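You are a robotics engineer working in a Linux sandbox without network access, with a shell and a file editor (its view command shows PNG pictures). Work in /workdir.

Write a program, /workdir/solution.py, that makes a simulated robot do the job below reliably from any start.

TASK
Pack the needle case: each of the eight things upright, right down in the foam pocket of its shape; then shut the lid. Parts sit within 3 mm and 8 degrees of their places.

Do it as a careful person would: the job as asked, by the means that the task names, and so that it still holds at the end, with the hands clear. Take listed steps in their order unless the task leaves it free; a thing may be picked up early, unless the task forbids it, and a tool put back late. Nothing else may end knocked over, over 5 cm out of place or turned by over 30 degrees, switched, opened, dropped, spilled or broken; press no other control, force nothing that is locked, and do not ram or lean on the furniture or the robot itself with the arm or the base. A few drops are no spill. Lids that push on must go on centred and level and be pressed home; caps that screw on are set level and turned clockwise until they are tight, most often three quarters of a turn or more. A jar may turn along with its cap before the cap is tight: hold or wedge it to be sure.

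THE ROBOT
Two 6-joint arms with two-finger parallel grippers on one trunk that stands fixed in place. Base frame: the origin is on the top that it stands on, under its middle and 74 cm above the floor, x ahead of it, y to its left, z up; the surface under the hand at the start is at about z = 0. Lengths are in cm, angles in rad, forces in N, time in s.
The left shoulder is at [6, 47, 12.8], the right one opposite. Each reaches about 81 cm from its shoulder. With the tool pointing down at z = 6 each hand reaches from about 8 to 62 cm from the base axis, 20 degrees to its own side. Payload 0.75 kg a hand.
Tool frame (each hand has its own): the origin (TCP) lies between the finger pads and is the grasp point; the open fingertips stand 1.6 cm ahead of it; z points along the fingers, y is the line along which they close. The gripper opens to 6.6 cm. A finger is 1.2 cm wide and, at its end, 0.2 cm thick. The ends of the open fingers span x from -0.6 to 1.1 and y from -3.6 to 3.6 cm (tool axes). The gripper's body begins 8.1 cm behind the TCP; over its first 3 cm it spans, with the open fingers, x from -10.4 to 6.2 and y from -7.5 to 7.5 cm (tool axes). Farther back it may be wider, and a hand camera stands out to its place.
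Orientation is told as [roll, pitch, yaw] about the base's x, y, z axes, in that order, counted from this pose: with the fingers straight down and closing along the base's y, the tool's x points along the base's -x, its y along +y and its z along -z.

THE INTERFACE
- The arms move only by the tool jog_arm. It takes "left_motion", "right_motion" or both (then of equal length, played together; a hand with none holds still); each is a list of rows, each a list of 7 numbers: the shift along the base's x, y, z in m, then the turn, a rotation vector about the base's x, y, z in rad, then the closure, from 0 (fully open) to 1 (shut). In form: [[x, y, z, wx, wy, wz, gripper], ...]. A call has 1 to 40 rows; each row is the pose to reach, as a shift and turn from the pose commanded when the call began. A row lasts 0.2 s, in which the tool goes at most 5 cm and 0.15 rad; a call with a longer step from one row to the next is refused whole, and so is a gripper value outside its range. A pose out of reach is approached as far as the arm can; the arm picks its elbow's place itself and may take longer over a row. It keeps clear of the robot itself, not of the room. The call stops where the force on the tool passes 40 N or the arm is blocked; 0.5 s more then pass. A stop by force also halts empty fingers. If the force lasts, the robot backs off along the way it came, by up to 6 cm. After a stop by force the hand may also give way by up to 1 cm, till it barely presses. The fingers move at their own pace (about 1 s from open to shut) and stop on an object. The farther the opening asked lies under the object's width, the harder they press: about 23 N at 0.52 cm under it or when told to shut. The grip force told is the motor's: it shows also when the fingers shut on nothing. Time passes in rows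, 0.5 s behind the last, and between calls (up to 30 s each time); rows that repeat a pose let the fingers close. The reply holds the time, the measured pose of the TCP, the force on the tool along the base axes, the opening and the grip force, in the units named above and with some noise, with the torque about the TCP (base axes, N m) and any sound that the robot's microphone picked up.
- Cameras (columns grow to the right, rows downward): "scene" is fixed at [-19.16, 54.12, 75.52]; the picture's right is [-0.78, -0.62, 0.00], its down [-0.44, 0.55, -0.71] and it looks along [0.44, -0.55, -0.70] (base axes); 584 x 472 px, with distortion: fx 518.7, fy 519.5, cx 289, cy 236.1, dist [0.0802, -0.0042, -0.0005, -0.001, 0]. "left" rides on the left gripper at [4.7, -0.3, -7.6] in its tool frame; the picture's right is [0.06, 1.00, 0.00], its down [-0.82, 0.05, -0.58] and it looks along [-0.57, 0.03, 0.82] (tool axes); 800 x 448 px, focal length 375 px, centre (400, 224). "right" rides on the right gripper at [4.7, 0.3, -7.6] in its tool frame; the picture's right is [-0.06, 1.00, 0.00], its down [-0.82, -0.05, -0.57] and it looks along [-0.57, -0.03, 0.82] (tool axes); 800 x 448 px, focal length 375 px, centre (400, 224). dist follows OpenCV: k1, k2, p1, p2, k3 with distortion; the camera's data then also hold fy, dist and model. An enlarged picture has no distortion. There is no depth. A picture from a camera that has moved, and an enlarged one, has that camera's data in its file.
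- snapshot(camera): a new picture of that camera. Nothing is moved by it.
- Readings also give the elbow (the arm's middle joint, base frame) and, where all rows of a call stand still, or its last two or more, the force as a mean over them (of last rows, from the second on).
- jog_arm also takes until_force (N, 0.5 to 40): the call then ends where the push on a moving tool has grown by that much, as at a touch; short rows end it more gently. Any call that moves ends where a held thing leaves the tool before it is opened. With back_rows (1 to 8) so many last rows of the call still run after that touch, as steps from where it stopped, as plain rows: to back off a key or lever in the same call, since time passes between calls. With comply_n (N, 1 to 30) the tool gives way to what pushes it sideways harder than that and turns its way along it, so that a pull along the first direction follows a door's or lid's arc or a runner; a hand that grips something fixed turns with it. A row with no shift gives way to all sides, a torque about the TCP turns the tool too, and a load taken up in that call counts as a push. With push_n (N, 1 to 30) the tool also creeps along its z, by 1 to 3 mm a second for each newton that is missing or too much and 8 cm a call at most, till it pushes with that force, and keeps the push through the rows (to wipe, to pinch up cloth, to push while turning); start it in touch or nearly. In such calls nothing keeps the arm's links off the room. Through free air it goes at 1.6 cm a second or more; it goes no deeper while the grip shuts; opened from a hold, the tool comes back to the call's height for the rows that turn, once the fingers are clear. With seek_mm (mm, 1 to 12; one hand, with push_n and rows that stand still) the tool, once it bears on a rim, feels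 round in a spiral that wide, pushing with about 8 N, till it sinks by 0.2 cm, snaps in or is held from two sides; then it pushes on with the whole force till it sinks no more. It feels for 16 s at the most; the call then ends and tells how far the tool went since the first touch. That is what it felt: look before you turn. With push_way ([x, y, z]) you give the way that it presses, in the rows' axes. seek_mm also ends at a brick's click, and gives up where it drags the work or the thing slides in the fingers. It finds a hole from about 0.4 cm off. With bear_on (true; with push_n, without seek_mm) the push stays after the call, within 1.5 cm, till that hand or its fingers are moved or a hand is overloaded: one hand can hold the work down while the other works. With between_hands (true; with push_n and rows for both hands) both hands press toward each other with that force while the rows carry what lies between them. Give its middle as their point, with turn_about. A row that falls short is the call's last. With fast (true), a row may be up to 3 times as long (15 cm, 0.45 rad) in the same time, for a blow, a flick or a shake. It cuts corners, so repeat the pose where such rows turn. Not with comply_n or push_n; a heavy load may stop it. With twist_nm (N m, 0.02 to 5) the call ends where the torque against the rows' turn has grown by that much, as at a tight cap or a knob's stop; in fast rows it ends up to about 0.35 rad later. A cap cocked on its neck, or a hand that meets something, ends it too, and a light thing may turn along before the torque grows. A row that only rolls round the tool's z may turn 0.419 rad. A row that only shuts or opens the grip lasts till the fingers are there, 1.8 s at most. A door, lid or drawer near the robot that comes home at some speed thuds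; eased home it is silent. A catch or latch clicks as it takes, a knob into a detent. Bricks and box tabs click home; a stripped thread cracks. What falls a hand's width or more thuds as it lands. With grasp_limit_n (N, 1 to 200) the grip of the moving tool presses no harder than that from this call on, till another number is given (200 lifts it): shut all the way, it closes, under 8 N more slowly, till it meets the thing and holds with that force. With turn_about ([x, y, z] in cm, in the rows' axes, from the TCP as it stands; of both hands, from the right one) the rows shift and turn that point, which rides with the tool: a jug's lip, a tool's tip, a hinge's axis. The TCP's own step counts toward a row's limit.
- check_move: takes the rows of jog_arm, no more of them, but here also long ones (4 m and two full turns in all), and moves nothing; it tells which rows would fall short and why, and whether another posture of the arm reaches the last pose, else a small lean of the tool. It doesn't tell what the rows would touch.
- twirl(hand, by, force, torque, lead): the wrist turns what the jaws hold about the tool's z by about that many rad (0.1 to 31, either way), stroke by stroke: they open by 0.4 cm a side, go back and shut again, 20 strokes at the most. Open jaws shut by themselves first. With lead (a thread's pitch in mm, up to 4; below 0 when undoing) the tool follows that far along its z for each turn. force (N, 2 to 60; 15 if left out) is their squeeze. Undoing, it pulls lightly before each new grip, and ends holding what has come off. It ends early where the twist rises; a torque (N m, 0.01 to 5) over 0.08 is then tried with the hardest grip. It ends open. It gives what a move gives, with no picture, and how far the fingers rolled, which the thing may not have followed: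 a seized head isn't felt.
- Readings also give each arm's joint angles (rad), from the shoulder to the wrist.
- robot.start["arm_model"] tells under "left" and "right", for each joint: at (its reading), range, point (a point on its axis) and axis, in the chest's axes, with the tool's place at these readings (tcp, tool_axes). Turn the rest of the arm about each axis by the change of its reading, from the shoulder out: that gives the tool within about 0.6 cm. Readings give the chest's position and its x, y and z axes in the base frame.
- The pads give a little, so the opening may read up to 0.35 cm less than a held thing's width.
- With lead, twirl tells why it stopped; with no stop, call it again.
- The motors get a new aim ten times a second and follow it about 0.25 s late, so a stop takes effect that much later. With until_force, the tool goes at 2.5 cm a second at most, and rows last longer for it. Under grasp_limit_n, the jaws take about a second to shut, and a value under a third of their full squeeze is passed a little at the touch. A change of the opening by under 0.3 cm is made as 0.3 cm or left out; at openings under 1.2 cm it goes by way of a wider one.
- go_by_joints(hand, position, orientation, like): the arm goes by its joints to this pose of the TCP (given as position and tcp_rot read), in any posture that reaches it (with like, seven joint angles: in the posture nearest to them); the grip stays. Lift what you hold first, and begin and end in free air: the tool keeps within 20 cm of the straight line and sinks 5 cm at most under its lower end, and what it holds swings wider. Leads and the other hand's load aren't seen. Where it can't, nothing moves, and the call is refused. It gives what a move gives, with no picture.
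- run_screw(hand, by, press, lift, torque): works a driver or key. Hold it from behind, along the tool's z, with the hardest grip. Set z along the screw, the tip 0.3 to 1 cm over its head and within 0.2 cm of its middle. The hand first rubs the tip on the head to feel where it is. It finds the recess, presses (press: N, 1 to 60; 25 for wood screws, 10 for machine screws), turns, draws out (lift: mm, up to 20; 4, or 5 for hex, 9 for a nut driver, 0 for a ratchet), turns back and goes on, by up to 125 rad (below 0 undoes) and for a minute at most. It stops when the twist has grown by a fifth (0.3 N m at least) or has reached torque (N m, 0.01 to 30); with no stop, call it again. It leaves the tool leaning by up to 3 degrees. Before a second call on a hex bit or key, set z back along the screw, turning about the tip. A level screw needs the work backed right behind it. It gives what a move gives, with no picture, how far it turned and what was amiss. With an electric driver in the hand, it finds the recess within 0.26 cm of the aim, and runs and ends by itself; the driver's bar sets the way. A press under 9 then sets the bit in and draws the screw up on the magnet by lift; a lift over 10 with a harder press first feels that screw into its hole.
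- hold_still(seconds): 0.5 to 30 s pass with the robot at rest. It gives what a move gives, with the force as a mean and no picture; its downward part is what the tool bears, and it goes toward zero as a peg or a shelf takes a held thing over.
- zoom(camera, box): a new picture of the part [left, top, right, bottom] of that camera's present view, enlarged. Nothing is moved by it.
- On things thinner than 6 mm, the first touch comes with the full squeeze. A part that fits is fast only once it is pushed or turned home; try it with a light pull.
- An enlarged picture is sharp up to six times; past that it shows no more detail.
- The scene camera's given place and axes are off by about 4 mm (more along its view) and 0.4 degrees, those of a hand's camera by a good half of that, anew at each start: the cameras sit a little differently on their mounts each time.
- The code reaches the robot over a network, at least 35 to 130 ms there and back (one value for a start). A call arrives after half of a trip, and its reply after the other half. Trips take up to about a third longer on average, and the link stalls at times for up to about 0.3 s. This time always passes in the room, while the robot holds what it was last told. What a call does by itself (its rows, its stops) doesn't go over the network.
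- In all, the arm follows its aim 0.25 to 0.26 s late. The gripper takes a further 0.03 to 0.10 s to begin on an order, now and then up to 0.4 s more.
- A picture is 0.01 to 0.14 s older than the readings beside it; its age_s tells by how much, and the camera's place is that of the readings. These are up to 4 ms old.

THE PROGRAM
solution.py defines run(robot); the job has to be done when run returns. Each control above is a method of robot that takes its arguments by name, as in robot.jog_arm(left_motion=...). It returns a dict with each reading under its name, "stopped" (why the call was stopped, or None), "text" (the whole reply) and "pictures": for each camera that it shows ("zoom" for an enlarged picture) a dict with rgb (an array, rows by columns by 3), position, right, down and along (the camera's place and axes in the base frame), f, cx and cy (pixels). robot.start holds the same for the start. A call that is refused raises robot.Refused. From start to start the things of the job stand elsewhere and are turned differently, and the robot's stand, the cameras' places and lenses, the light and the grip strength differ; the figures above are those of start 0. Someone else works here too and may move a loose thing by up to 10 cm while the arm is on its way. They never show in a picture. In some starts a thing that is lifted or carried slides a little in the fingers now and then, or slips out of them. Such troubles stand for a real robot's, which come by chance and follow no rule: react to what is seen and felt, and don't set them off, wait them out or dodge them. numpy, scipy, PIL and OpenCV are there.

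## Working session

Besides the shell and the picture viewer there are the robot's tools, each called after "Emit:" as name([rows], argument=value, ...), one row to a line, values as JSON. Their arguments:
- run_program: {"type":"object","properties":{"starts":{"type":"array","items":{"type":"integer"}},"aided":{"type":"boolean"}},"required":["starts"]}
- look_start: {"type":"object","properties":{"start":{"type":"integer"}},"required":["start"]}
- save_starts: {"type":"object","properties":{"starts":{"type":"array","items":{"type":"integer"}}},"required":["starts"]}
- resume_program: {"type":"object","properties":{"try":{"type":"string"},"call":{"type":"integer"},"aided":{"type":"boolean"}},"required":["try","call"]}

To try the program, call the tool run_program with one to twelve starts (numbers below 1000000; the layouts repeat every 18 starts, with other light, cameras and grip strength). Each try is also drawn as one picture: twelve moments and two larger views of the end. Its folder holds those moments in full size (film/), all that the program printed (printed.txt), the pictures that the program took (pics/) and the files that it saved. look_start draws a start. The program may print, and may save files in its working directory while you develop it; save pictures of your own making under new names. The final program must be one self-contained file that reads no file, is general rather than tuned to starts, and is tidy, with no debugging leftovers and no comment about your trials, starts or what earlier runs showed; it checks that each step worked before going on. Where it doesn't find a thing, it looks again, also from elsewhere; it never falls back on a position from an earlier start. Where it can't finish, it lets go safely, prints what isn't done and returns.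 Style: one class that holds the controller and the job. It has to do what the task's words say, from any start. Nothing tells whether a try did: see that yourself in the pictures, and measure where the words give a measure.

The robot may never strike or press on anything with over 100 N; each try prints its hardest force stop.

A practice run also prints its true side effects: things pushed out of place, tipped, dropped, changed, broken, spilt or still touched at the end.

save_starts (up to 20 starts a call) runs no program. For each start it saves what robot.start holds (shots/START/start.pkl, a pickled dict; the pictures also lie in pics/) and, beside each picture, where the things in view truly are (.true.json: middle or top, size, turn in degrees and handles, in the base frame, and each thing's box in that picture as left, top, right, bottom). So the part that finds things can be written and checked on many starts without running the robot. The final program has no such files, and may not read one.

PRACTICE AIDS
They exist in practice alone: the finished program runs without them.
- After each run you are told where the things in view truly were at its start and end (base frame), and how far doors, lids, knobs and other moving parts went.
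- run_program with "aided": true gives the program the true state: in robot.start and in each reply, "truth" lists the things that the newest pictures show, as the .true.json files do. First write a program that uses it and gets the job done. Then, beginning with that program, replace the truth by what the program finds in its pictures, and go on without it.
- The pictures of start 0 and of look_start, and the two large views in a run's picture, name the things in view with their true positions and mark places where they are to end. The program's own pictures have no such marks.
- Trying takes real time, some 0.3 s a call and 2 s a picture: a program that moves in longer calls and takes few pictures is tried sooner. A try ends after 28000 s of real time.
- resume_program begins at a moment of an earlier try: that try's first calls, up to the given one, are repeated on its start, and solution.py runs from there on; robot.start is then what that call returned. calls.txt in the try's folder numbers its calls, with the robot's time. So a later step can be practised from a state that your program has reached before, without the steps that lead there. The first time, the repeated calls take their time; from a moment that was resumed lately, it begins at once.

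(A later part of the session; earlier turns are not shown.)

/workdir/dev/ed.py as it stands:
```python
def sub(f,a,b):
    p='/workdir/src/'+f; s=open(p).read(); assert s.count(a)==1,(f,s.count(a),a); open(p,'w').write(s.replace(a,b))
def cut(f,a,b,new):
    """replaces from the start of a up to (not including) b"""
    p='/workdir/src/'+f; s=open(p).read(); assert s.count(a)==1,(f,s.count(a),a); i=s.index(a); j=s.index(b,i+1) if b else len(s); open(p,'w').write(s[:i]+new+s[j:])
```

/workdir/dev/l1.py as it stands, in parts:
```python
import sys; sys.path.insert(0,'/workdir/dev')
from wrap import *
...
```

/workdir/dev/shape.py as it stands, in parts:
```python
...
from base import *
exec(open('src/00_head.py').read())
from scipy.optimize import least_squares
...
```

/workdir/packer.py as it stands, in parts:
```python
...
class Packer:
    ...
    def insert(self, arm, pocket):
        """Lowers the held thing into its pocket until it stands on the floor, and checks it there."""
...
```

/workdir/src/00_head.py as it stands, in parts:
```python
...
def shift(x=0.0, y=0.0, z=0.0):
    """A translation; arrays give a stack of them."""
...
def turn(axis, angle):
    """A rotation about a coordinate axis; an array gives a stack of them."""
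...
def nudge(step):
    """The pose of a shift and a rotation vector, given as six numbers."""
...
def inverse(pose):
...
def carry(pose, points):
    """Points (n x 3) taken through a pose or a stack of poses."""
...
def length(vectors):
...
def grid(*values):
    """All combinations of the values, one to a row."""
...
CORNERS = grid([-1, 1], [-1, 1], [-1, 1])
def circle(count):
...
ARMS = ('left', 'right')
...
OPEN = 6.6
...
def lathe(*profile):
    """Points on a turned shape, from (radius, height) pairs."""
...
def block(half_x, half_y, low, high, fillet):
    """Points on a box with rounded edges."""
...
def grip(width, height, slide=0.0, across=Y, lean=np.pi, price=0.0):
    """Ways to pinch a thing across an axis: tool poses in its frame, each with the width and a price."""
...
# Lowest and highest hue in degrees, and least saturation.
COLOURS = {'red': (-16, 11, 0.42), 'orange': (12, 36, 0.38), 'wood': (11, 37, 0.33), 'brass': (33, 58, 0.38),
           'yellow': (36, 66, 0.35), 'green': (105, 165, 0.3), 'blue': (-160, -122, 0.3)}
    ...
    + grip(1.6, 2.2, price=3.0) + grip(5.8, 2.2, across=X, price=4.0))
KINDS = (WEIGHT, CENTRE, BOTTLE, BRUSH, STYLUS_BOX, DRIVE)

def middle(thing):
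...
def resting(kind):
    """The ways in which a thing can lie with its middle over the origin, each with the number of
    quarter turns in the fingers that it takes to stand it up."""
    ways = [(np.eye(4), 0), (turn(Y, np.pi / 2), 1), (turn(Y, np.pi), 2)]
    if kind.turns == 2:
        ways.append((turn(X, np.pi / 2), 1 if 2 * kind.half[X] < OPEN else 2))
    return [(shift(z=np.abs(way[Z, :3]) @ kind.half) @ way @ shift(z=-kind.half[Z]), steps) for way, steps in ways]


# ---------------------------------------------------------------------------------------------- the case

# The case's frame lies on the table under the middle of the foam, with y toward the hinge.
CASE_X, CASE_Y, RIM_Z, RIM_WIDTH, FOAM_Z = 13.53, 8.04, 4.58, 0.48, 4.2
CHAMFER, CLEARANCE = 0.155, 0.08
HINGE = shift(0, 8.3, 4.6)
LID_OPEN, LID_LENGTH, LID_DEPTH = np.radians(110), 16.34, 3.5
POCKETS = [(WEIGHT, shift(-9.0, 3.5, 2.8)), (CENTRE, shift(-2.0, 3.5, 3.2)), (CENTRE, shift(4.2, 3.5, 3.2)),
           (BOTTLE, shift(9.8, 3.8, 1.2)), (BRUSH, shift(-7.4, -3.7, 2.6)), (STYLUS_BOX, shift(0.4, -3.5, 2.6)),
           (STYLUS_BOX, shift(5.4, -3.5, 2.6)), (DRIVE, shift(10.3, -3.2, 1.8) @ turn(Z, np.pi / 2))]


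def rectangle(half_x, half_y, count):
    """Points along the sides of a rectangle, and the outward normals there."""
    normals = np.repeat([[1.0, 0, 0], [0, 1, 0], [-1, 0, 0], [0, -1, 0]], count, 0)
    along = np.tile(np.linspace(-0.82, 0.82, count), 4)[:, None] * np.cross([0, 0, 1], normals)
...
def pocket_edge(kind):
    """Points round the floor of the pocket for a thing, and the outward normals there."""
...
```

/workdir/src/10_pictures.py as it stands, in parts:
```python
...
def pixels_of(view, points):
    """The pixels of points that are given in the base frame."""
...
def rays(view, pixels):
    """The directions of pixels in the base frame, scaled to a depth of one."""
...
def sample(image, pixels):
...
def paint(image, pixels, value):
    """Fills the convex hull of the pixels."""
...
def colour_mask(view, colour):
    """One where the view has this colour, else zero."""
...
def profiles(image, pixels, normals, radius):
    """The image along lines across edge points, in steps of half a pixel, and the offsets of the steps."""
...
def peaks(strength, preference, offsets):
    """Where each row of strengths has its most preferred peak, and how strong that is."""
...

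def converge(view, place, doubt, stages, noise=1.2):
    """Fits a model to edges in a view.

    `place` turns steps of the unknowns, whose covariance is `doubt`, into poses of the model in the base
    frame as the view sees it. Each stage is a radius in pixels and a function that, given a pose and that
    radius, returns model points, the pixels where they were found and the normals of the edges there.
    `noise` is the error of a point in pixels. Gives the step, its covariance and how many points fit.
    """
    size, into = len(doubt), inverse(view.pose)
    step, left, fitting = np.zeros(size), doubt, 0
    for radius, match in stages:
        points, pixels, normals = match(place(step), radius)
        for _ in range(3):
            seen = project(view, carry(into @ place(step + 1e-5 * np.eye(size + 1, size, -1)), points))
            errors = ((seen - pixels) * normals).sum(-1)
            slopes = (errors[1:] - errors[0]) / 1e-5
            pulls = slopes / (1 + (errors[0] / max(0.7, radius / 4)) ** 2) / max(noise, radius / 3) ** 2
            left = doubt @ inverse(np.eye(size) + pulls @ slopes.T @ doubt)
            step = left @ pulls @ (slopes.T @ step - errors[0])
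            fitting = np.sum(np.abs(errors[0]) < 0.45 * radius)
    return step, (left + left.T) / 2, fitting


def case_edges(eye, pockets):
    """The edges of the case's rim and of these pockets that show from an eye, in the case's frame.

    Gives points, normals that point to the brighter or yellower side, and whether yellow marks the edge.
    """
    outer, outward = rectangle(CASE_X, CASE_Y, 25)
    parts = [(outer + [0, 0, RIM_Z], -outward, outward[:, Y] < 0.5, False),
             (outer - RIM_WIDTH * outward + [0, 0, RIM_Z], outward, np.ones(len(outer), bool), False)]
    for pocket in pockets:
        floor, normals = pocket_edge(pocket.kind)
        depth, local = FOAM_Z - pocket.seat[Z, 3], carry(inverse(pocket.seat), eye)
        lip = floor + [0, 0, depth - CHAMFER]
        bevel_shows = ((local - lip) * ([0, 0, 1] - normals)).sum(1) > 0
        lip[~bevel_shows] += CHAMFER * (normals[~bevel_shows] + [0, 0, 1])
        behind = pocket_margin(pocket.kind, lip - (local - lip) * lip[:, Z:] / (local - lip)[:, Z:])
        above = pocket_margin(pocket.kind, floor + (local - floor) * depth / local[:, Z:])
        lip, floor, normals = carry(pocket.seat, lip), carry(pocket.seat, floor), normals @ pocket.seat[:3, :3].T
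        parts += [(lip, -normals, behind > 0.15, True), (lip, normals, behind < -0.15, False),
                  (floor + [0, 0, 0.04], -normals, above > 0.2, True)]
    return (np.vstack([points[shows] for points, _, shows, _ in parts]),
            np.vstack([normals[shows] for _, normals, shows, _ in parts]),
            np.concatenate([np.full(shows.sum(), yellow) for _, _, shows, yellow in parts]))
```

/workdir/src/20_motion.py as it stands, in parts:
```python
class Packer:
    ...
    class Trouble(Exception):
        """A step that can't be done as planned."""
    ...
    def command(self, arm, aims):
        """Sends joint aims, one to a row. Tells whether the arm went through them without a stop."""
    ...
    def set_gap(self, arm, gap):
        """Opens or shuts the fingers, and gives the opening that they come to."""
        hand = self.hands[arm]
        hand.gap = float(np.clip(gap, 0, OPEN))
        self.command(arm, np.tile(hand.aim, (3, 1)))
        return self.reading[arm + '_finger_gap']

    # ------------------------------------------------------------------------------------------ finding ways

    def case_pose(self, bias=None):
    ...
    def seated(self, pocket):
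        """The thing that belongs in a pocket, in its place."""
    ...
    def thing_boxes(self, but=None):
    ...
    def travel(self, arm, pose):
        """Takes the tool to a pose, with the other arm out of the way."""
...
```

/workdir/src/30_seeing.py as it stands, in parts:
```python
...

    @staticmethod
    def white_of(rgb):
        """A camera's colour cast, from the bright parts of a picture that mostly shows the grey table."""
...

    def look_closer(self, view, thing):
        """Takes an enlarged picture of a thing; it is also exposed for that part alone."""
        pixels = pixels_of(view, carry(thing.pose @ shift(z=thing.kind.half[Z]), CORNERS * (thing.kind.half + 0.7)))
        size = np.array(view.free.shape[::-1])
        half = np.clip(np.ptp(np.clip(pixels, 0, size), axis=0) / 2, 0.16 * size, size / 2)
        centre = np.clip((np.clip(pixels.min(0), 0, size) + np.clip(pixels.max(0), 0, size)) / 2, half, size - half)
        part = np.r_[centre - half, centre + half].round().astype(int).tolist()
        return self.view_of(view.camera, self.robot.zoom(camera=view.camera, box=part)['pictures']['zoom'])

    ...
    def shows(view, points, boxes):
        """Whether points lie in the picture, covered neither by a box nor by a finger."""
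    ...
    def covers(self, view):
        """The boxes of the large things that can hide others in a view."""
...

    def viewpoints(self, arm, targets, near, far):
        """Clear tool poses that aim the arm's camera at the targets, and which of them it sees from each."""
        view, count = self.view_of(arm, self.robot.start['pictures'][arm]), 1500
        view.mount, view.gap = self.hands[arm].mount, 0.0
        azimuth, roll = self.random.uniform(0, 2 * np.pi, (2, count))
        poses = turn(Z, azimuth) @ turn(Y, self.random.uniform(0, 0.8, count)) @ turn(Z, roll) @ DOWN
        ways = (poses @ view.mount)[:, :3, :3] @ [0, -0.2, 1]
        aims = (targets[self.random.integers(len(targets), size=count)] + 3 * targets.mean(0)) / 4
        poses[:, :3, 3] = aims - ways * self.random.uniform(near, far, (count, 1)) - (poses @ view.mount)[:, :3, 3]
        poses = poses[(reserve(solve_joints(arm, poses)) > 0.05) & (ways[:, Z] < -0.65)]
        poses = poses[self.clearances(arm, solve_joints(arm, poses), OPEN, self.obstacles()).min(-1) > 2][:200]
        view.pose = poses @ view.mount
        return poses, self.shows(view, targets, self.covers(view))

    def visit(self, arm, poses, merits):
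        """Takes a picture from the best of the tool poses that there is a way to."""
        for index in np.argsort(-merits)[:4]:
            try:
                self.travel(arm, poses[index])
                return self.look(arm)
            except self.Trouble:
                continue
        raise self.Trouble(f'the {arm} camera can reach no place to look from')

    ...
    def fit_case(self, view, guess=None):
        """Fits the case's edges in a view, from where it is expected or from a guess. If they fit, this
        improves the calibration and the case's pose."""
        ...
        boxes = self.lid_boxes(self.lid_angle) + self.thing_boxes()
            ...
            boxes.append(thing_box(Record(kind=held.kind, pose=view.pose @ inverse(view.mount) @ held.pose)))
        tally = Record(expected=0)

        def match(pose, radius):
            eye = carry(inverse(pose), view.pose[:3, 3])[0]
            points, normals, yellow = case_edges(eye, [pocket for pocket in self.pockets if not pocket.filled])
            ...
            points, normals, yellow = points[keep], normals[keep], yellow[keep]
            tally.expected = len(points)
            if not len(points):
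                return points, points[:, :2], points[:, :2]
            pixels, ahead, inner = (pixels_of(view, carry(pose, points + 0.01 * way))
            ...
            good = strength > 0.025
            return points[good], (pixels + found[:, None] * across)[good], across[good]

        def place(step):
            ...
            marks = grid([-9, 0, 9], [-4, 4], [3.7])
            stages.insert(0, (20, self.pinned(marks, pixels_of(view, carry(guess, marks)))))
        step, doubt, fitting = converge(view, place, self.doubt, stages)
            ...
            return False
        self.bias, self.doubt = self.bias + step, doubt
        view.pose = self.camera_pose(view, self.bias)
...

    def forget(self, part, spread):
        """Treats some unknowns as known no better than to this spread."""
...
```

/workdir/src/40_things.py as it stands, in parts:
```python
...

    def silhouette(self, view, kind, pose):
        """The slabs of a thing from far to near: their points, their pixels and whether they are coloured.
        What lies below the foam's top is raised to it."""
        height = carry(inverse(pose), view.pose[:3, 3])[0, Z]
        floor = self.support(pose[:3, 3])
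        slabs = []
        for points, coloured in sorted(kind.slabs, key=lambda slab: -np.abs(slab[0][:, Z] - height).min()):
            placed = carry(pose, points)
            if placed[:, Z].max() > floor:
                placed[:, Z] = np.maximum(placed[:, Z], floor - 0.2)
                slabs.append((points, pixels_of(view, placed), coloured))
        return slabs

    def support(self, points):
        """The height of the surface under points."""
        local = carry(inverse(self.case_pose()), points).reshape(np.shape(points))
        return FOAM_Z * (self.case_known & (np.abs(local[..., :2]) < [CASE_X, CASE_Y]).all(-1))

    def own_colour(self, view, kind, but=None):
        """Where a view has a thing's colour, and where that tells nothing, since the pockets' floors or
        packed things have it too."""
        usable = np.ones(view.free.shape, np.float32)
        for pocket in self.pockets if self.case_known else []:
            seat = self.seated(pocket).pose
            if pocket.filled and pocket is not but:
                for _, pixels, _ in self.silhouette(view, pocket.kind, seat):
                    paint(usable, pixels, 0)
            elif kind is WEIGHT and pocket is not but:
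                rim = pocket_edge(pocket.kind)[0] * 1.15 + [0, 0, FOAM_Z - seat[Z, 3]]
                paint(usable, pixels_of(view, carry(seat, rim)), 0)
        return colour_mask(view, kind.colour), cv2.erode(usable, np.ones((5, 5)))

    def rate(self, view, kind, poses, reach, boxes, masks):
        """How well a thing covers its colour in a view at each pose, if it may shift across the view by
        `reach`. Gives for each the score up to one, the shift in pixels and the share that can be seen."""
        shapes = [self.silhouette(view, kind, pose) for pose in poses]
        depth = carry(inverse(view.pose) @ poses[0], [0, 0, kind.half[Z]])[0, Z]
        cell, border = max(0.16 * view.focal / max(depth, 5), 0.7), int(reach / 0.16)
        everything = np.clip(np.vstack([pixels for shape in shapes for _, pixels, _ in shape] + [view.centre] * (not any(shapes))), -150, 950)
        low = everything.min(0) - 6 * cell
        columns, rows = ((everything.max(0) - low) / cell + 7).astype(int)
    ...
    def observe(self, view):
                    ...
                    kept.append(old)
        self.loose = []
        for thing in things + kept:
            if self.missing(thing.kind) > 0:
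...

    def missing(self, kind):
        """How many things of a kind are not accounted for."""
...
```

```bash
cd /workdir && cat dev/t1.py | head -20; ls runs/009_start0/pics | sed -n 1,400p | grep png | tr '\n' ' ' | cut -c1-1500; python3 - <<'EOF'
import cv2,numpy as np,pickle
S=pickle.load(open('/workdir/runs/009_start0/state.pkl','rb')); print(S['white'])
for f,b in (('265_right',(345,10,362,150)),('276_zoom',(290,30,335,150)),('374_right',(350,10,368,90)),('439_right',(365,203,430,208)),('276_zoom',(380,50,470,150)),('192_zoom',(280,120,500,330)),('439_right',(330,250,345,270))):
    try: im=cv2.imread(f'/workdir/runs/009_start0/pics/{f}.png')[:,:,::-1]/S['white']['left' if f[:3]=='192' else 'right']
    except Exception as e: print(f,e); continue
    h=cv2.cvtColor(cv2.GaussianBlur(im.astype(np.float32),(0,0),1),cv2.COLOR_RGB2HSV)[b[1]:b[3],b[0]:b[2]].reshape(-1,3); h[:,0]=(h[:,0]+180)%360-180
    print(f,np.percentile(h,[5,50,95],axis=0).T.round(2).tolist())
EOF
```

```text
import sys; sys.path.insert(0,'/workdir')
from packer import *
import pickle,json,time
np.set_printoptions(precision=2,suppress=True,linewidth=200)
def truth(i): return json.load(open(f'/workdir/shots/{i}/pics/000_scene.true.json'))['things']
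def casepose(T):
    c=[t for t in T if t['name']=='needle case'][0]; return shift(*c['centre'][:2])@turn(Z,np.radians(c['yaw']))@shift(0,1.4)
def mk(i): return Packer(Record(start=pickle.load(open(f'/workdir/shots/{i}/start.pkl','rb'))))
if __name__=='__main__':
  for i in range(18):
    p=mk(i); T=truth(i); t0=time.time()
    v=p.view_of('scene',p.robot.start['pictures']['scene']); p.find_walls(v)
    ok=p.locate_case(v,anew=True); C=casepose(T)
    s='%d walls %.1f %.1f case %s %s %s'%(i,-p.walls[0].into[0,3]-500,-p.walls[1].into[1,3]+500,ok,getattr(v,'case_points',None),change(C,p.case_pose())[[0,1,5]] if ok else '')
    if not ok: p.case_known=True; p.bias[CASE]=C[0,3],C[1,3],np.arctan2(C[1,0],C[0,0])
    t1=time.time(); p.observe(v)
    for th in p.loose:
        m=middle(th); c=[t for t in T if t['name']==th.kind.name]; e=min([length(m[:2]-t['centre'][:2]) for t in c]+[99])
        s+=' %s:%.1f/%.2f%s'%(th.kind.name.split()[-1][:3],e,th.score,'' if th.pose[2,2]>.9 else '!LYING')
    print(s,'%.1f %.1f'%(t1-t0,time.time()-t1))
000_left.png 000_right.png 000_scene.png 006_scene.png 010_left.png 016_left.png 020_left.png 025_left.png 030_left.png 032_left.png 039_right.png 043_right.png 046_right.png 050_right.png 052_right.png 055_right.png 059_scene.png 066_left.png 072_zoom.png 077_left.png 078_zoom.png 094_left.png 095_zoom.png 101_right.png 106_zoom.png 110_right.png 111_zoom.png 125_right.png 126_zoom.png 132_left.png 141_zoom.png 148_left.png 149_zoom.png 160_left.png 161_zoom.png 166_left.png 172_zoom.png 177_left.png 178_zoom.png 188_left.png 189_zoom.png 196_right.png 201_zoom.png 208_right.png 213_left.png 221_zoom.png 228_left.png 229_zoom.png 240_left.png 241_zoom.png 247_right.png 255_zoom.png 260_right.png 261_zoom.png 275_right.png 276_zoom.png 279_right.png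 287_zoom.png 292_right.png 293_zoom.png 302_right.png 303_zoom.png 306_right.png 313_zoom.png 317_right.png 318_zoom.png 326_right.png 327_zoom.png 339_right.png 340_zoom.png 349_right.png 350_zoom.png 362_right.png 363_zoom.png 376_right.png 377_zoom.png 390_right.png 391_zoom.png 400_right.png 401_zoom.png 416_right.png 417_zoom.png 421_right.png 433_right.png 443_right.png 446_right.png 450_right.png 457_left.png 461_left.png 468_right.png 471_right.png 476_left.png 481_left.png 487_right.png 490_right.png 
{'scene': array([0.95166165, 0.9954233 , 1.0524862 ], dtype=float32), 'right': array([0.9358407, 0.9978118, 1.0649652], dtype=float32), 'left': array([0.9594272, 1.       , 1.0415648], dtype=float32)}
265_right 'NoneType' object is not subscriptable
276_zoom [[0.62, 3.82, 13.38], [0.45, 0.82, 0.86], [19.18, 61.1, 77.35]]
374_right 'NoneType' object is not subscriptable
439_right 'NoneType' object is not subscriptable
276_zoom [[3.54, 3.88, 4.19], [0.67, 0.71, 0.77], [110.13, 152.81, 215.84]]
192_zoom 'NoneType' object is not subscriptable
439_right 'NoneType' object is not subscriptable[ WARN:0@0.008] global loadsave.cpp:275 findDecoder imread_('/workdir/runs/009_start0/pics/265_right.png'): can't open/read file: check file path/integrity
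[ WARN:0@0.042] global loadsave.cpp:275 findDecoder imread_('/workdir/runs/009_start0/pics/374_right.png'): can't open/read file: check file path/integrity
[ WARN:0@0.042] global loadsave.cpp:275 findDecoder imread_('/workdir/runs/009_start0/pics/439_right.png'): can't open/read file: check file path/integrity
[ WARN:0@0.060] global loadsave.cpp:275 findDecoder imread_('/workdir/runs/009_start0/pics/192_zoom.png'): can't open/read file: check file path/integrity
[ WARN:0@0.060] global loadsave.cpp:275 findDecoder imread_('/workdir/runs/009_start0/pics/439_right.png'): can't open/read file: check file path/integrity
```

```bash
cd /workdir && cat > dev/hsv.py <<'EOF'
import cv2,numpy as np,pickle,sys,glob,os
def pic(run,call):
    """picture file of a call number: pictures are numbered by calls + pictures"""
    L=[l.split() for l in open(run+'/calls.txt')]; shots=[int(l[0]) for l in L if l[3] in('snapshot','zoom')]
    F=sorted(glob.glob(run+'/pics/*.png'))[3:]; return F[shots.index(call)]
if __name__=='__main__':
    run='/workdir/runs/009_start0'; S=pickle.load(open(run+'/state.pkl','rb'))
    for c,b in ((265,(345,10,362,150)),(276,(290,30,335,150)),(374,(350,10,368,90)),(439,(365,203,430,208)),(276,(380,50,470,150)),(192,(280,120,500,330)),(439,(330,250,345,270))):
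        f=pic(run,c); im=cv2.imread(f)[:,:,::-1]/S['white']['left' if c==192 else 'right']
        h=cv2.cvtColor(cv2.GaussianBlur(im.astype(np.float32),(0,0),1),cv2.COLOR_RGB2HSV)[b[1]:b[3],b[0]:b[2]].reshape(-1,3); h[:,0]=(h[:,0]+180)%360-180
        print(c,os.path.basename(f),np.percentile(h.astype(float),[5,50,95],axis=0).T.round(2).tolist())
EOF
python3 dev/hsv.py; ls runs/004_start12/pics runs/003_start1/pics | grep png | tr '\n' ' '
```

```text
265 306_right.png [[-19.17, -12.93, 82.36], [0.01, 0.51, 0.61], [20.51, 39.98, 87.44]]
276 318_zoom.png [[-9.58, -8.51, 2.22], [0.43, 0.46, 0.48], [74.87, 93.18, 102.92]]
374 421_right.png [[-10.62, -9.52, -8.44], [0.47, 0.49, 0.5], [54.04, 73.51, 81.47]]
439 490_right.png [[-12.39, -8.02, -5.24], [0.45, 0.47, 0.59], [28.7, 101.18, 113.5]]
276 318_zoom.png [[23.18, 23.82, 24.89], [0.47, 0.5, 0.53], [142.99, 156.64, 168.62]]
192 229_zoom.png [[-3.37, 3.45, 10.02], [0.35, 0.77, 0.9], [14.31, 62.73, 202.28]]
439 490_right.png [[2.71, 4.13, 8.16], [0.4, 0.73, 0.81], [67.93, 187.87, 261.69]]
000_left.png 000_right.png 000_scene.png 003_zoom.png 004_zoom.png 005_zoom.png 006_zoom.png 011_right.png 015_right.png 018_right.png 021_right.png 025_right.png 028_right.png 032_right.png 035_right.png 036_scene.png 000_left.png 000_right.png 000_scene.png 001_zoom.png 002_zoom.png 006_zoom.png 007_zoom.png 008_zoom.png 009_zoom.png 010_scene.png 
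```

```bash
cd /workdir && python3 - <<'EOF'
import cv2,numpy as np,glob
out=[]
for f in sorted(glob.glob('runs/00[345]*/pics/*.png')+glob.glob('runs/012*/pics/*.png')):
    im=cv2.imread(f); h=cv2.cvtColor(cv2.blur(im,(3,3)),cv2.COLOR_BGR2HSV); m=((h[...,0]>100)&(h[...,0]<120)&(h[...,1]>130)&(h[...,2]>60)).astype(np.uint8)
    n,l,s,c=cv2.connectedComponentsWithStats(cv2.morphologyEx(m,cv2.MORPH_CLOSE,np.ones((7,7))))
    if n>1:
        i=1+s[1:,4].argmax(); x,y,w,hh,a=s[i]
        out.append((a*min(w,hh)/max(w,hh),f,im[max(y-8,0):y+hh+8,max(x-8,0):x+w+8]))
out.sort(key=lambda o:-o[0]); print([(int(o[0]),o[1][5:]) for o in out[:8]])
t=[cv2.resize(o[2],(300,260)) for o in out[:8]]
cv2.imwrite('v/a.jpg',np.vstack([np.hstack(t[:4]),np.hstack(t[4:])]))
EOF
```

```text
[(14467, '004_start4/pics/015_zoom.png'), (8017, '004_start6/pics/015_zoom.png'), (6624, '004_start14/pics/016_zoom.png'), (4213, '004_start3/pics/010_zoom.png'), (4015, '004_start3/pics/016_zoom.png'), (3409, '004_start6/pics/011_zoom.png'), (2493, '004_start12/pics/009_zoom.png'), (2481, '004_start4/pics/002_zoom.png')]
```

View /workdir/v/a.jpg

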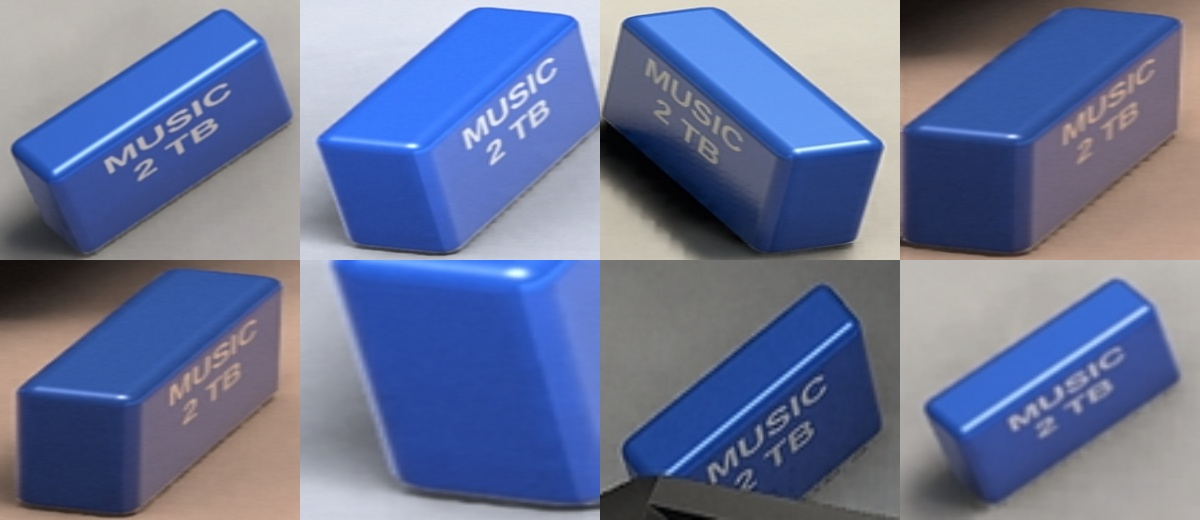

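```bash
cd /workdir && python3 - <<'EOF'
import sys,re; sys.path.insert(0,'/workdir/dev')
from ed import *
cut('00_head.py',"COLOURS = {","KINDS = (",'''COLOURS = {'maroon': (-35, -3, 0.3), 'red': (-8, 11, 0.42), 'orange': (12, 36, 0.38), 'wood': (11, 37, 0.33),
           'brass': (33, 58, 0.38), 'yellow': (36, 66, 0.35), 'green': (105, 165, 0.3), 'blue': (-160, -122, 0.3)}

# A thing stands on the origin of its frame, with its length along x, and looks the same in so many
# turns about z. It is a stack of convex slabs, each with its colour if that isn't black or white.
ROUND = 24
WEIGHT = Record(
    name='record weight', half=np.array([2.6, 2.6, 1.95]), turns=ROUND, colour='brass',
    slabs=[(lathe((2.57, 0), (2.6, 0.03), (2.6, 1.77), (2.57, 1.8)), 'brass'),
           (lathe((1.2, 1.8), (1.2, 3.81), (1.11, 3.9)), 'brass')],
    grips=grip(2.4, 2.6, lean=np.pi / 3) + grip(5.2, 0.9, price=3.0))
CENTRE = Record(
    name='record centre', half=np.array([1.9, 1.9, 1.3]), turns=ROUND, colour='red',
    slabs=[(lathe((1.85, 0), (1.9, 0.05), (1.9, 2.08), (1.6, 2.35), (1.0, 2.5), (0.36, 2.6)), 'red'),
           (lathe((0.36, 2.6), (0.36, 2.61)), None)],
    grips=grip(3.8, 1.55, lean=np.pi / 3) + grip(3.8, 0.9, price=3.0))
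BOTTLE = Record(
    name='stylus cleaner bottle', half=np.array([1.2, 1.2, 2.8]), turns=ROUND, colour='green',
    slabs=[(lathe((1.1, 0), (1.2, 0.1), (1.2, 1.15)), 'green'), (lathe((1.21, 1.15), (1.21, 2.95)), None),
           (lathe((1.2, 2.95), (1.2, 3.72), (0.81, 4.1)), 'green'),
           (lathe((0.81, 4.1), (0.81, 5.5), (0.71, 5.6)), 'green')],
    grips=grip(1.6, 4.65, lean=np.pi / 3) + grip(2.4, 2.6, price=3.0))
BRUSH = Record(
    name='record brush', half=np.array([4.2, 1.1, 1.7]), turns=2, colour='wood',
    slabs=[(block(4.07, 0.97, 0, 0.8, 0.1), 'maroon'), (block(4.2, 1.1, 0.8, 3.4, 0.4), 'wood')],
    grips=grip(2.2, 2.15, slide=2.4) + grip(2.2, 1.4, price=3.0) + grip(3.4, 1.7, slide=2.4, across=Z, price=3.0))
STYLUS_BOX = Record(
    name='stylus box', half=np.array([1.6, 1.6, 1.7]), turns=4, colour='orange',
    slabs=[(block(1.6, 1.6, 0, 3.4, 0.16), 'orange'), (lathe((1.08, 3.4), (1.08, 3.41)), None)],
    grips=grip(3.2, 2.2) + grip(3.2, 1.6, price=3.0))
DRIVE = Record(
    name='music drive', half=np.array([2.9, 0.8, 2.2]), turns=2, colour='blue',
    slabs=[(block(2.9, 0.8, 0, 4.4, 0.24), 'blue')],
    grips=grip(1.6, 3.2, slide=1.6) + grip(5.8, 3.2, across=X, price=3.0)
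    + grip(1.6, 2.2, price=3.0) + grip(5.8, 2.2, across=X, price=4.0))
''')
cut('10_pictures.py',"def converge(","def case_edges(",'''def converge(views, place, doubt, stages, noise=1.2):
    """Fits a model to edges in some views.

    `place` turns steps of the unknowns, whose covariance is `doubt`, into poses of the model in the base
    frame as the views see it. Each stage is a radius in pixels and a function that, given a view, a pose
    and that radius, returns model points, the pixels where they were found, the normals of the edges
    there, and how many points it looked for. `noise` is the error of a point in pixels.
    Gives the step, its covariance, how many points fit and how many were looked for.
    """
    size = len(doubt)
    step, left = np.zeros(size), doubt
    for radius, match in stages:
        matches = [match(view, place(step), radius) for view in views]
        for _ in range(3):
            poses = place(step + 1e-5 * np.eye(size + 1, size, -1))
            errors = np.hstack([((pixels_of(view, carry(poses, points)) - pixels) * normals).sum(-1)
                                for view, (points, pixels, normals, _) in zip(views, matches)])
            slopes = (errors[1:] - errors[0]) / 1e-5
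            pulls = slopes / (1 + (errors[0] / max(0.7, radius / 4)) ** 2) / max(noise, radius / 3) ** 2
            left = doubt @ inverse(np.eye(size) + pulls @ slopes.T @ doubt)
            step = left @ pulls @ (slopes.T @ step - errors[0])
    return step, (left + left.T) / 2, np.sum(np.abs(errors[0]) < 0.45 * radius), sum(match[3] for match in matches)


def pins(points, pixels):
    """A match that ties model points to pixels."""
    return np.repeat(points, 2, 0), np.repeat(pixels, 2, 0), np.tile(np.eye(2), (len(points), 1)), 0


''')
cut('30_seeing.py',"        tally = Record(expected=0)","            eye = carry(inverse(pose)","\n        def match(_, pose, radius):\n")
sub('30_seeing.py',"""            tally.expected = len(points)
            if not len(points):
                return points, points[:, :2], points[:, :2]""","""            if not len(points):
                return pins(points, points[:, :2])""")
sub('30_seeing.py',"across)[good], across[good]\n","across)[good], across[good], len(points)\n")
cut('30_seeing.py',"            stages.insert(0, (20, self.pinned","        self.bias, self.doubt = self.bias + step",'''            stages.insert(0, (20, lambda *_: pins(marks, pixels_of(view, carry(guess, marks)))))
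        step, doubt, fitting, sought = converge([view], place, self.doubt, stages)
        view.misses_case = sought > 120 and fitting < 0.3 * sought
        if fitting < max(50, 0.55 * sought):
            return False
''')
cut('30_seeing.py',"    @staticmethod\n    def pinned","    def forget","")
sub('30_seeing.py',"""                self.travel(arm, poses[index])
                return""","""                self.travel(arm, poses[index])
                self.set_gap(arm, OPEN)
                return""")
sub('20_motion.py',"""        hand.gap = float(np.clip(gap, 0, OPEN))
        self.command(arm, np.tile(hand.aim, (3, 1)))
""","""        gap = float(np.clip(gap, 0, OPEN))
        if gap != hand.gap:
            hand.gap = gap
            self.command(arm, np.tile(hand.aim, (3, 1)))
""")
cut('40_things.py',"    def silhouette(","    def missing(",'''    def silhouette(self, view, kind, pose):
        """The slabs of a thing from far to near: their points, their pixels and their colour.
        What lies below the foam's top is raised to it."""
        height = carry(inverse(pose), view.pose[:3, 3])[0, Z]
        floor = self.support(pose[:3, 3])
        slabs = []
        for points, colour in sorted(kind.slabs, key=lambda slab: -np.abs(slab[0][:, Z] - height).min()):
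            placed = carry(pose, points)
            if placed[:, Z].max() > floor:
                placed[:, Z] = np.maximum(placed[:, Z], floor - 0.2)
                slabs.append((points, pixels_of(view, placed), colour))
        return slabs

    def support(self, points):
        """The height of the surface under points."""
        local = carry(inverse(self.case_pose()), points).reshape(np.shape(points))
        return FOAM_Z * (self.case_known & (np.abs(local[..., :2]) < [CASE_X, CASE_Y]).all(-1))

    def telling(self, view, kind, but=None):
        """One where a thing's colour in a view can come neither from a packed thing nor from a pocket's floor."""
        usable = np.ones(view.free.shape, np.float32)
        for pocket in self.pockets if self.case_known else []:
            seat = self.seated(pocket).pose
            if pocket.filled and pocket is not but:
                for _, pixels, _ in self.silhouette(view, pocket.kind, seat):
                    paint(usable, pixels, 0)
            elif kind is WEIGHT and pocket is not but:
                rim = pocket_edge(pocket.kind)[0] * 1.15 + [0, 0, FOAM_Z - seat[Z, 3]]
                paint(usable, pixels_of(view, carry(seat, rim)), 0)
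        return cv2.erode(usable, np.ones((5, 5)))

    def rate(self, view, kind, poses, reach, usable):
        """How well a thing covers its colours in a view at each pose, if it may shift across the view by
        `reach`. Gives the scores up to one, the shifts in pixels and the shares that can be seen."""
        shapes = [self.silhouette(view, kind, pose) for pose in poses]
        depth = carry(inverse(view.pose) @ poses[0], [0, 0, kind.half[Z]])[0, Z]
        cell, border = max(0.16 * view.focal / max(depth, 5), 0.7), int(reach / 0.16)
        outlines = [pixels for shape in shapes for _, pixels, _ in shape] or [view.centre]
        everything = np.clip(np.vstack(outlines), -150, 950)
        low = everything.min(0) - 6 * cell
        columns, rows = ((everything.max(0) - low) / cell + 7).astype(int)
        pixels = low + cell * grid(np.arange(-border, rows + border), np.arange(-border, columns + border))[:, ::-1]
        ahead = view.pose[:3, 3] + rays(view, pixels) * max(depth - length(kind.half), 1)
        pixels = pixels.reshape(rows + 2 * border, -1, 2)
        usable = sample(usable, pixels) * self.shows(view, ahead, self.covers(view)).reshape(pixels.shape[:2])
        colours = sorted({colour for _, colour in kind.slabs if colour})
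        shown = np.dstack([sample(colour_mask(view, colour), pixels) * usable for colour in colours])
        results = []
        for shape in shapes:
            drawn = np.zeros((rows, columns, len(colours)), np.float32)
            for _, outline, colour in shape:
                paint(drawn, (outline - low) / cell, [int(colour == other) for other in colours])
            whole = drawn.max(2)
            hit, seen, around = (cv2.matchTemplate(image, pattern, cv2.TM_CCORR) for image, pattern in (
                (shown, drawn), (usable, whole), (shown.max(2), cv2.dilate(whole, np.ones((11, 11))))))
            _, score, _, place = cv2.minMaxLoc(2 * hit / (0.9 * seen + around + 0.1 * whole.sum() + 1))
            results.append((score, cell * (np.array(place) - border), seen[place[::-1]] / (whole.sum() + 1)))
        return [np.array(column) for column in zip(*results)]

    def match_thing(self, view, kind, usable, pose, radius):
        """Finds a thing's outline and the borders of its colour near where they would lie at a pose."""
        slabs, boxes = self.silhouette(view, kind, pose), self.covers(view)
        labels = np.zeros(view.free.shape, np.float32)
        for number, (_, pixels, _) in enumerate(slabs, 1):
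            paint(labels, pixels, number)
        coloured = np.array([False] + [colour == kind.colour for _, _, colour in slabs])
        parts = [(np.zeros((0, 3)), np.zeros((0, 2)), np.zeros((0, 2)), np.zeros(0, bool))]
        for number, (points, pixels, _) in enumerate(slabs, 1):
            hull = cv2.convexHull(pixels.astype(np.float32), returnPoints=False).ravel()
            sides = pixels[np.roll(hull, -1)] - pixels[hull]
            ends = np.cumsum(length(sides))
            spots = np.linspace(0, ends[-1], int(np.clip(ends[-1] / 4, 12, 120)), endpoint=False)
            side = np.searchsorted(ends, spots, 'right')
            share = 1 - ((ends[side] - spots) / length(sides[side]))[:, None]
            points = points[hull[side]] * (1 - share) + points[np.roll(hull, -1)[side]] * share
            at = pixels_of(view, carry(pose, points))
            normals = sides[side][:, ::-1] * [1, -1] / length(sides[side])[:, None]
            inner, outer = np.round(sample(labels, np.round([at - 2 * normals, at + 2.5 * normals]))).astype(int)
            keep = (inner == number) & (outer < number) & self.shows(view, carry(pose, points), boxes)
            border = coloured[inner] != coloured[outer]
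            keep &= border | (outer == 0)
            parts.append((points[keep], at[keep], normals[keep] * (1 if coloured[number] else -1), border[keep]))
        points, pixels, normals, border = (np.concatenate(part) for part in zip(*parts))
        if not len(points):
            return pins(points, pixels)
        lines, offsets = profiles(view.image, pixels, normals, radius)
        inside, _ = profiles(colour_mask(view, kind.colour), pixels - 2.5 * normals, normals, radius)
        outside, _ = profiles(colour_mask(view, kind.colour) * usable, pixels + 3 * normals, normals, radius)
        preference = np.where(border[:, None], 0.15 + inside, 0.3) * (1.05 - outside) * np.exp(-(offsets / radius) ** 2)
        found, strength = peaks(length(lines[:, 4:] - lines[:, :-4]), preference[:, 2:-2], offsets[2:-2])
        good = strength > 2
        return points[good], (pixels + found[:, None] * normals)[good], normals[good], len(points)

    def fit_thing(self, views, kind, guesses, frame, spread, reach, pocket=None, tries=2):
        """The best fit of a thing in some views, from guesses that are each a pose and a handicap. It may
        differ from them by the spread, which is given as shifts and turns in a frame."""
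        usable = {id(view): self.telling(view, kind, pocket) for view in views}
        poses, handicaps = (np.array(column) for column in zip(*guesses))
        ratings = {id(view): self.rate(view, kind, poses, reach, usable[id(view)]) for view in views}
        corners = (CORNERS + [0, 0, 1]) * kind.half
        scale = np.mean([view.focal / length(view.pose[:3, 3] - frame[:3, 3]) for view in views])
        fits = []
        for index in np.argsort(handicaps - np.mean([rating[0] for rating in ratings.values()], 0))[:tries]:
            def place(step):
                return frame @ nudge(step) @ inverse(frame) @ poses[index]

            def roughly(view, *_):
                return pins(corners, pixels_of(view, carry(poses[index], corners)) + ratings[id(view)][1][index])

            def finely(view, pose, radius):
                return self.match_thing(view, kind, usable[id(view)], pose, radius)

            stages = [(20, roughly)] + [(max(3.0, size * scale), finely) for size in (0.3, 0.18, 0.1, 0.06)]
            step, _, fitting, sought = converge(views, place, np.diag(spread) ** 2, stages, max(1.2, 0.07 * scale))
            score, _, seen = (np.mean(column) for column in zip(*(
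                self.rate(view, kind, [place(step)], 0, usable[id(view)]) for view in views)))
            fits.append(Record(kind=kind, pose=place(step), score=score * (fitting >= 8), seen=seen, fitting=fitting,
                               merit=score + 0.15 * fitting / (sought + 1) - handicaps[index], sure=True))
        return max(fits, key=lambda fit: fit.merit)

    def sightings(self, view):
        """The loose things that a view shows, the clearest first."""
        found = []
        for kind in KINDS:
            if all(pocket.filled for pocket in self.pockets if pocket.kind is kind):
                continue
            blobs = colour_mask(view, kind.colour) * self.telling(view, kind) * view.free
            blobs = cv2.morphologyEx(blobs, cv2.MORPH_CLOSE, np.ones((5, 5)))
            _, _, stats, centres = cv2.connectedComponentsWithStats(blobs.astype(np.uint8))
            for area, way in zip(stats[1:, cv2.CC_STAT_AREA], rays(view, centres[1:])):
                for level in (0.0, FOAM_Z):
                    depth = (level + kind.half[Z] - view.pose[Z, 3]) / min(way[Z], -0.01)
                    spot = view.pose[:3, 3] + depth * way
                    if (area > 12 and 0.8 < area * (depth / view.focal) ** 2 < 60 and self.support(spot) == level
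                            and -10 < spot[X] < 75 and abs(spot[Y]) < 60 and (not level or kind.name in self.upset)):
                        found.append(self.fit_loose(view, kind, shift(spot[X], spot[Y], level)))
        things = []
        for thing in sorted(found, key=lambda thing: -thing.merit):
            if thing.score > 0.66 and all(length(middle(thing) - middle(other)) > 3.0 for other in things):
                things.append(thing)
        return things

    def fit_loose(self, view, kind, place):
        """The best fit of a thing near a place on the table or on the foam. It is sure if it lies as it
        was known to lie."""
        known = [thing for thing in self.loose if thing.kind is kind and length(middle(thing) - place[:3, 3]) < 13]
        known = min(known, key=lambda thing: length(middle(thing) - place[:3, 3]), default=None)
        expected = np.eye(4) if known is None else known.pose
        guesses = [shift(*place[:2, 3] - middle(known)[:2]) @ known.pose] if known else []
        guesses = guesses + [place @ pose for pose in lying_poses(kind)]
        handicap = 0.04 + 0.7 * length(view.pose[:3, 3] - place[:3, 3]) / view.focal
        spread = [3, 3, 0.04, 0.004, 0.004, 0.2] if place[Z, 3] == 0 else [3, 3, 0.3, 0.1, 0.1, 0.2]
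        fit = self.fit_thing([view], kind, [(pose, handicap * (not lies_alike(kind, pose, expected)))
                                            for pose in guesses], place, spread, 2.2)
        fit.sure = lies_alike(kind, fit.pose, expected) and (known.sure if known else kind.name not in self.upset)
        return fit

    def observe(self, view):
        """Updates the list of loose things from a view, and gives those that it shows."""
        things, kept = self.sightings(view), []
        for old in self.loose:
            again = [new for new in things if length(middle(new) - middle(old)) < 3.0]
            if again and again[0].seen < min(0.6, old.seen):
                things = [new for new in things if new is not again[0]]
                kept.append(old)
            elif not again:
                (score,), _, (seen,) = self.rate(view, old.kind, [old.pose], 1.5, self.telling(view, old.kind))
                if seen < 0.7 or score > 0.4 or view.camera == 'scene':
                    kept.append(old)
        self.loose = []
        for thing in things + kept:
            if self.missing(thing.kind) > 0:
                self.loose.append(thing)
        return things

    def look_at(self, thing, earlier=()):
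        """Takes an enlarged picture of a thing at a slant, from another side than some earlier views."""
        targets, options = carry(thing.pose, (0.7 * CORNERS * [1, 1, 0.3] + [0, 0, 1.8]) * thing.kind.half), []
        for arm in ARMS:
            poses, seen = self.viewpoints(arm, targets, 15, 26, self.thing_boxes(thing))
            ways = (poses @ self.hands[arm].mount)[:, :3, 3] - middle(thing)
            ways /= length(ways)[:, None]
            others = [view.pose[:3, 3] - middle(thing) for view in earlier] + [np.array([0, 0, 1.0])]
            merits = seen.mean(1) ** 2 * np.min([length(ways - way / length(way)) for way in others], 0)
            merits *= 1 + 0.3 * any(view.camera == arm for view in earlier[-1:])
            options.append((merits.max(initial=0), arm, poses, merits))
        view = self.visit(*max(options, key=lambda option: option[0])[1:])
        self.fit_case(view)
        return self.look_closer(view, thing, 2.0)

    def examine(self, thing):
        """Looks from three sides how a thing lies that may have fallen over."""
        kind, views = thing.kind, []
        for _ in range(3):
            views.append(self.look_at(thing, views))
        self.loose = [other for other in self.loose if other is not thing]
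        centre, down = shift(*middle(thing)), shift(z=-kind.half[Z])
        place = shift(*centre[:2, 3], self.support(centre[:3, 3]))
        fit = self.fit_thing(views, kind, [(place @ pose, 0) for pose in lying_poses(kind)], place,
                             [3, 3, 0.04, 0.004, 0.004, 0.2], 2.5, tries=8)
        tumbled = [(centre @ nudge(np.r_[0, 0, 0, spin]) @ down, 0.03)
                   for spin in Rotation.random(400, self.random).as_rotvec()]
        fit = max(fit, self.fit_thing(views, kind, tumbled + [(fit.pose, 0.03)], centre, [3, 3, 3, 0.4, 0.4, 0.4], 2.5,
                                      tries=8), key=lambda fit: fit.merit)
        if fit.score < 0.66:
            raise self.Trouble(f'the {kind.name} is not where it was')
        over = fit.pose @ shift(z=kind.half[Z]) @ turn(Y, np.pi) @ down
        if kind is DRIVE and self.lettering(views, over) > self.lettering(views, fit.pose):
            fit.pose = over
        self.loose.append(fit)

    def lettering(self, views, pose):
        """How much contrast the views show on the upper halves of the drive's faces, which bear its label."""
        total = 0.0
        for view in views:
            eye = carry(inverse(pose), view.pose[:3, 3])[0]
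            points = carry(pose, grid(np.linspace(-1.8, 1.8, 37), [np.sign(eye[Y]) * 0.8], np.linspace(2.7, 3.8, 8)))
            red = np.log(sample(view.image[..., 0], pixels_of(view, points).reshape(37, 8, 2)) + 10)
            seen = self.shows(view, points, self.covers(view)).reshape(red.shape)
            total += np.sum(np.abs(np.diff(red, axis=0)) * seen[1:]) * max(abs(eye[Y]) / length(eye) - 0.2, 0)
        return total

''')
sub('00_head.py','''for way, steps in ways]

''','''for way, steps in ways]


def lying_poses(kind):
    """Poses that cover those ways, turned all round."""
    poses = []
    for way, _ in resting(kind):
        turns = kind.turns if abs(way[Z, Z]) > 0.5 else 1
        poses += list(turn(Z, circle(ROUND)[:ROUND // turns]) @ way)
    return poses


def lies_alike(kind, first, second):
    """Whether a thing has the same side up at two poses, and its top the same way if it doesn't stand."""
    same_side = kind.turns > 2 or abs(first[Z, :2] @ second[Z, :2]) + first[Z, Z] * second[Z, Z] > 0.9
    return same_side and first[:3, Z] @ second[:3, Z] > 0.9

''')
sub('30_seeing.py',"def look_closer(self, view, thing):","def look_closer(self, view, thing, margin=0.7):")
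sub('30_seeing.py',"(thing.kind.half + 0.7)))","(thing.kind.half + margin)))")
sub('30_seeing.py',"def viewpoints(self, arm, targets, near, far):","def viewpoints(self, arm, targets, near, far, boxes=()):")
sub('30_seeing.py',"self.shows(view, targets, self.covers(view))\n\n    def visit","self.shows(view, targets, self.covers(view) + list(boxes))\n\n    def visit")
sub('20_motion.py',"        self.loose = []\n","        self.loose, self.upset, self.shut = [], set(), False\n")
EOF
```

```text
(no output)
```

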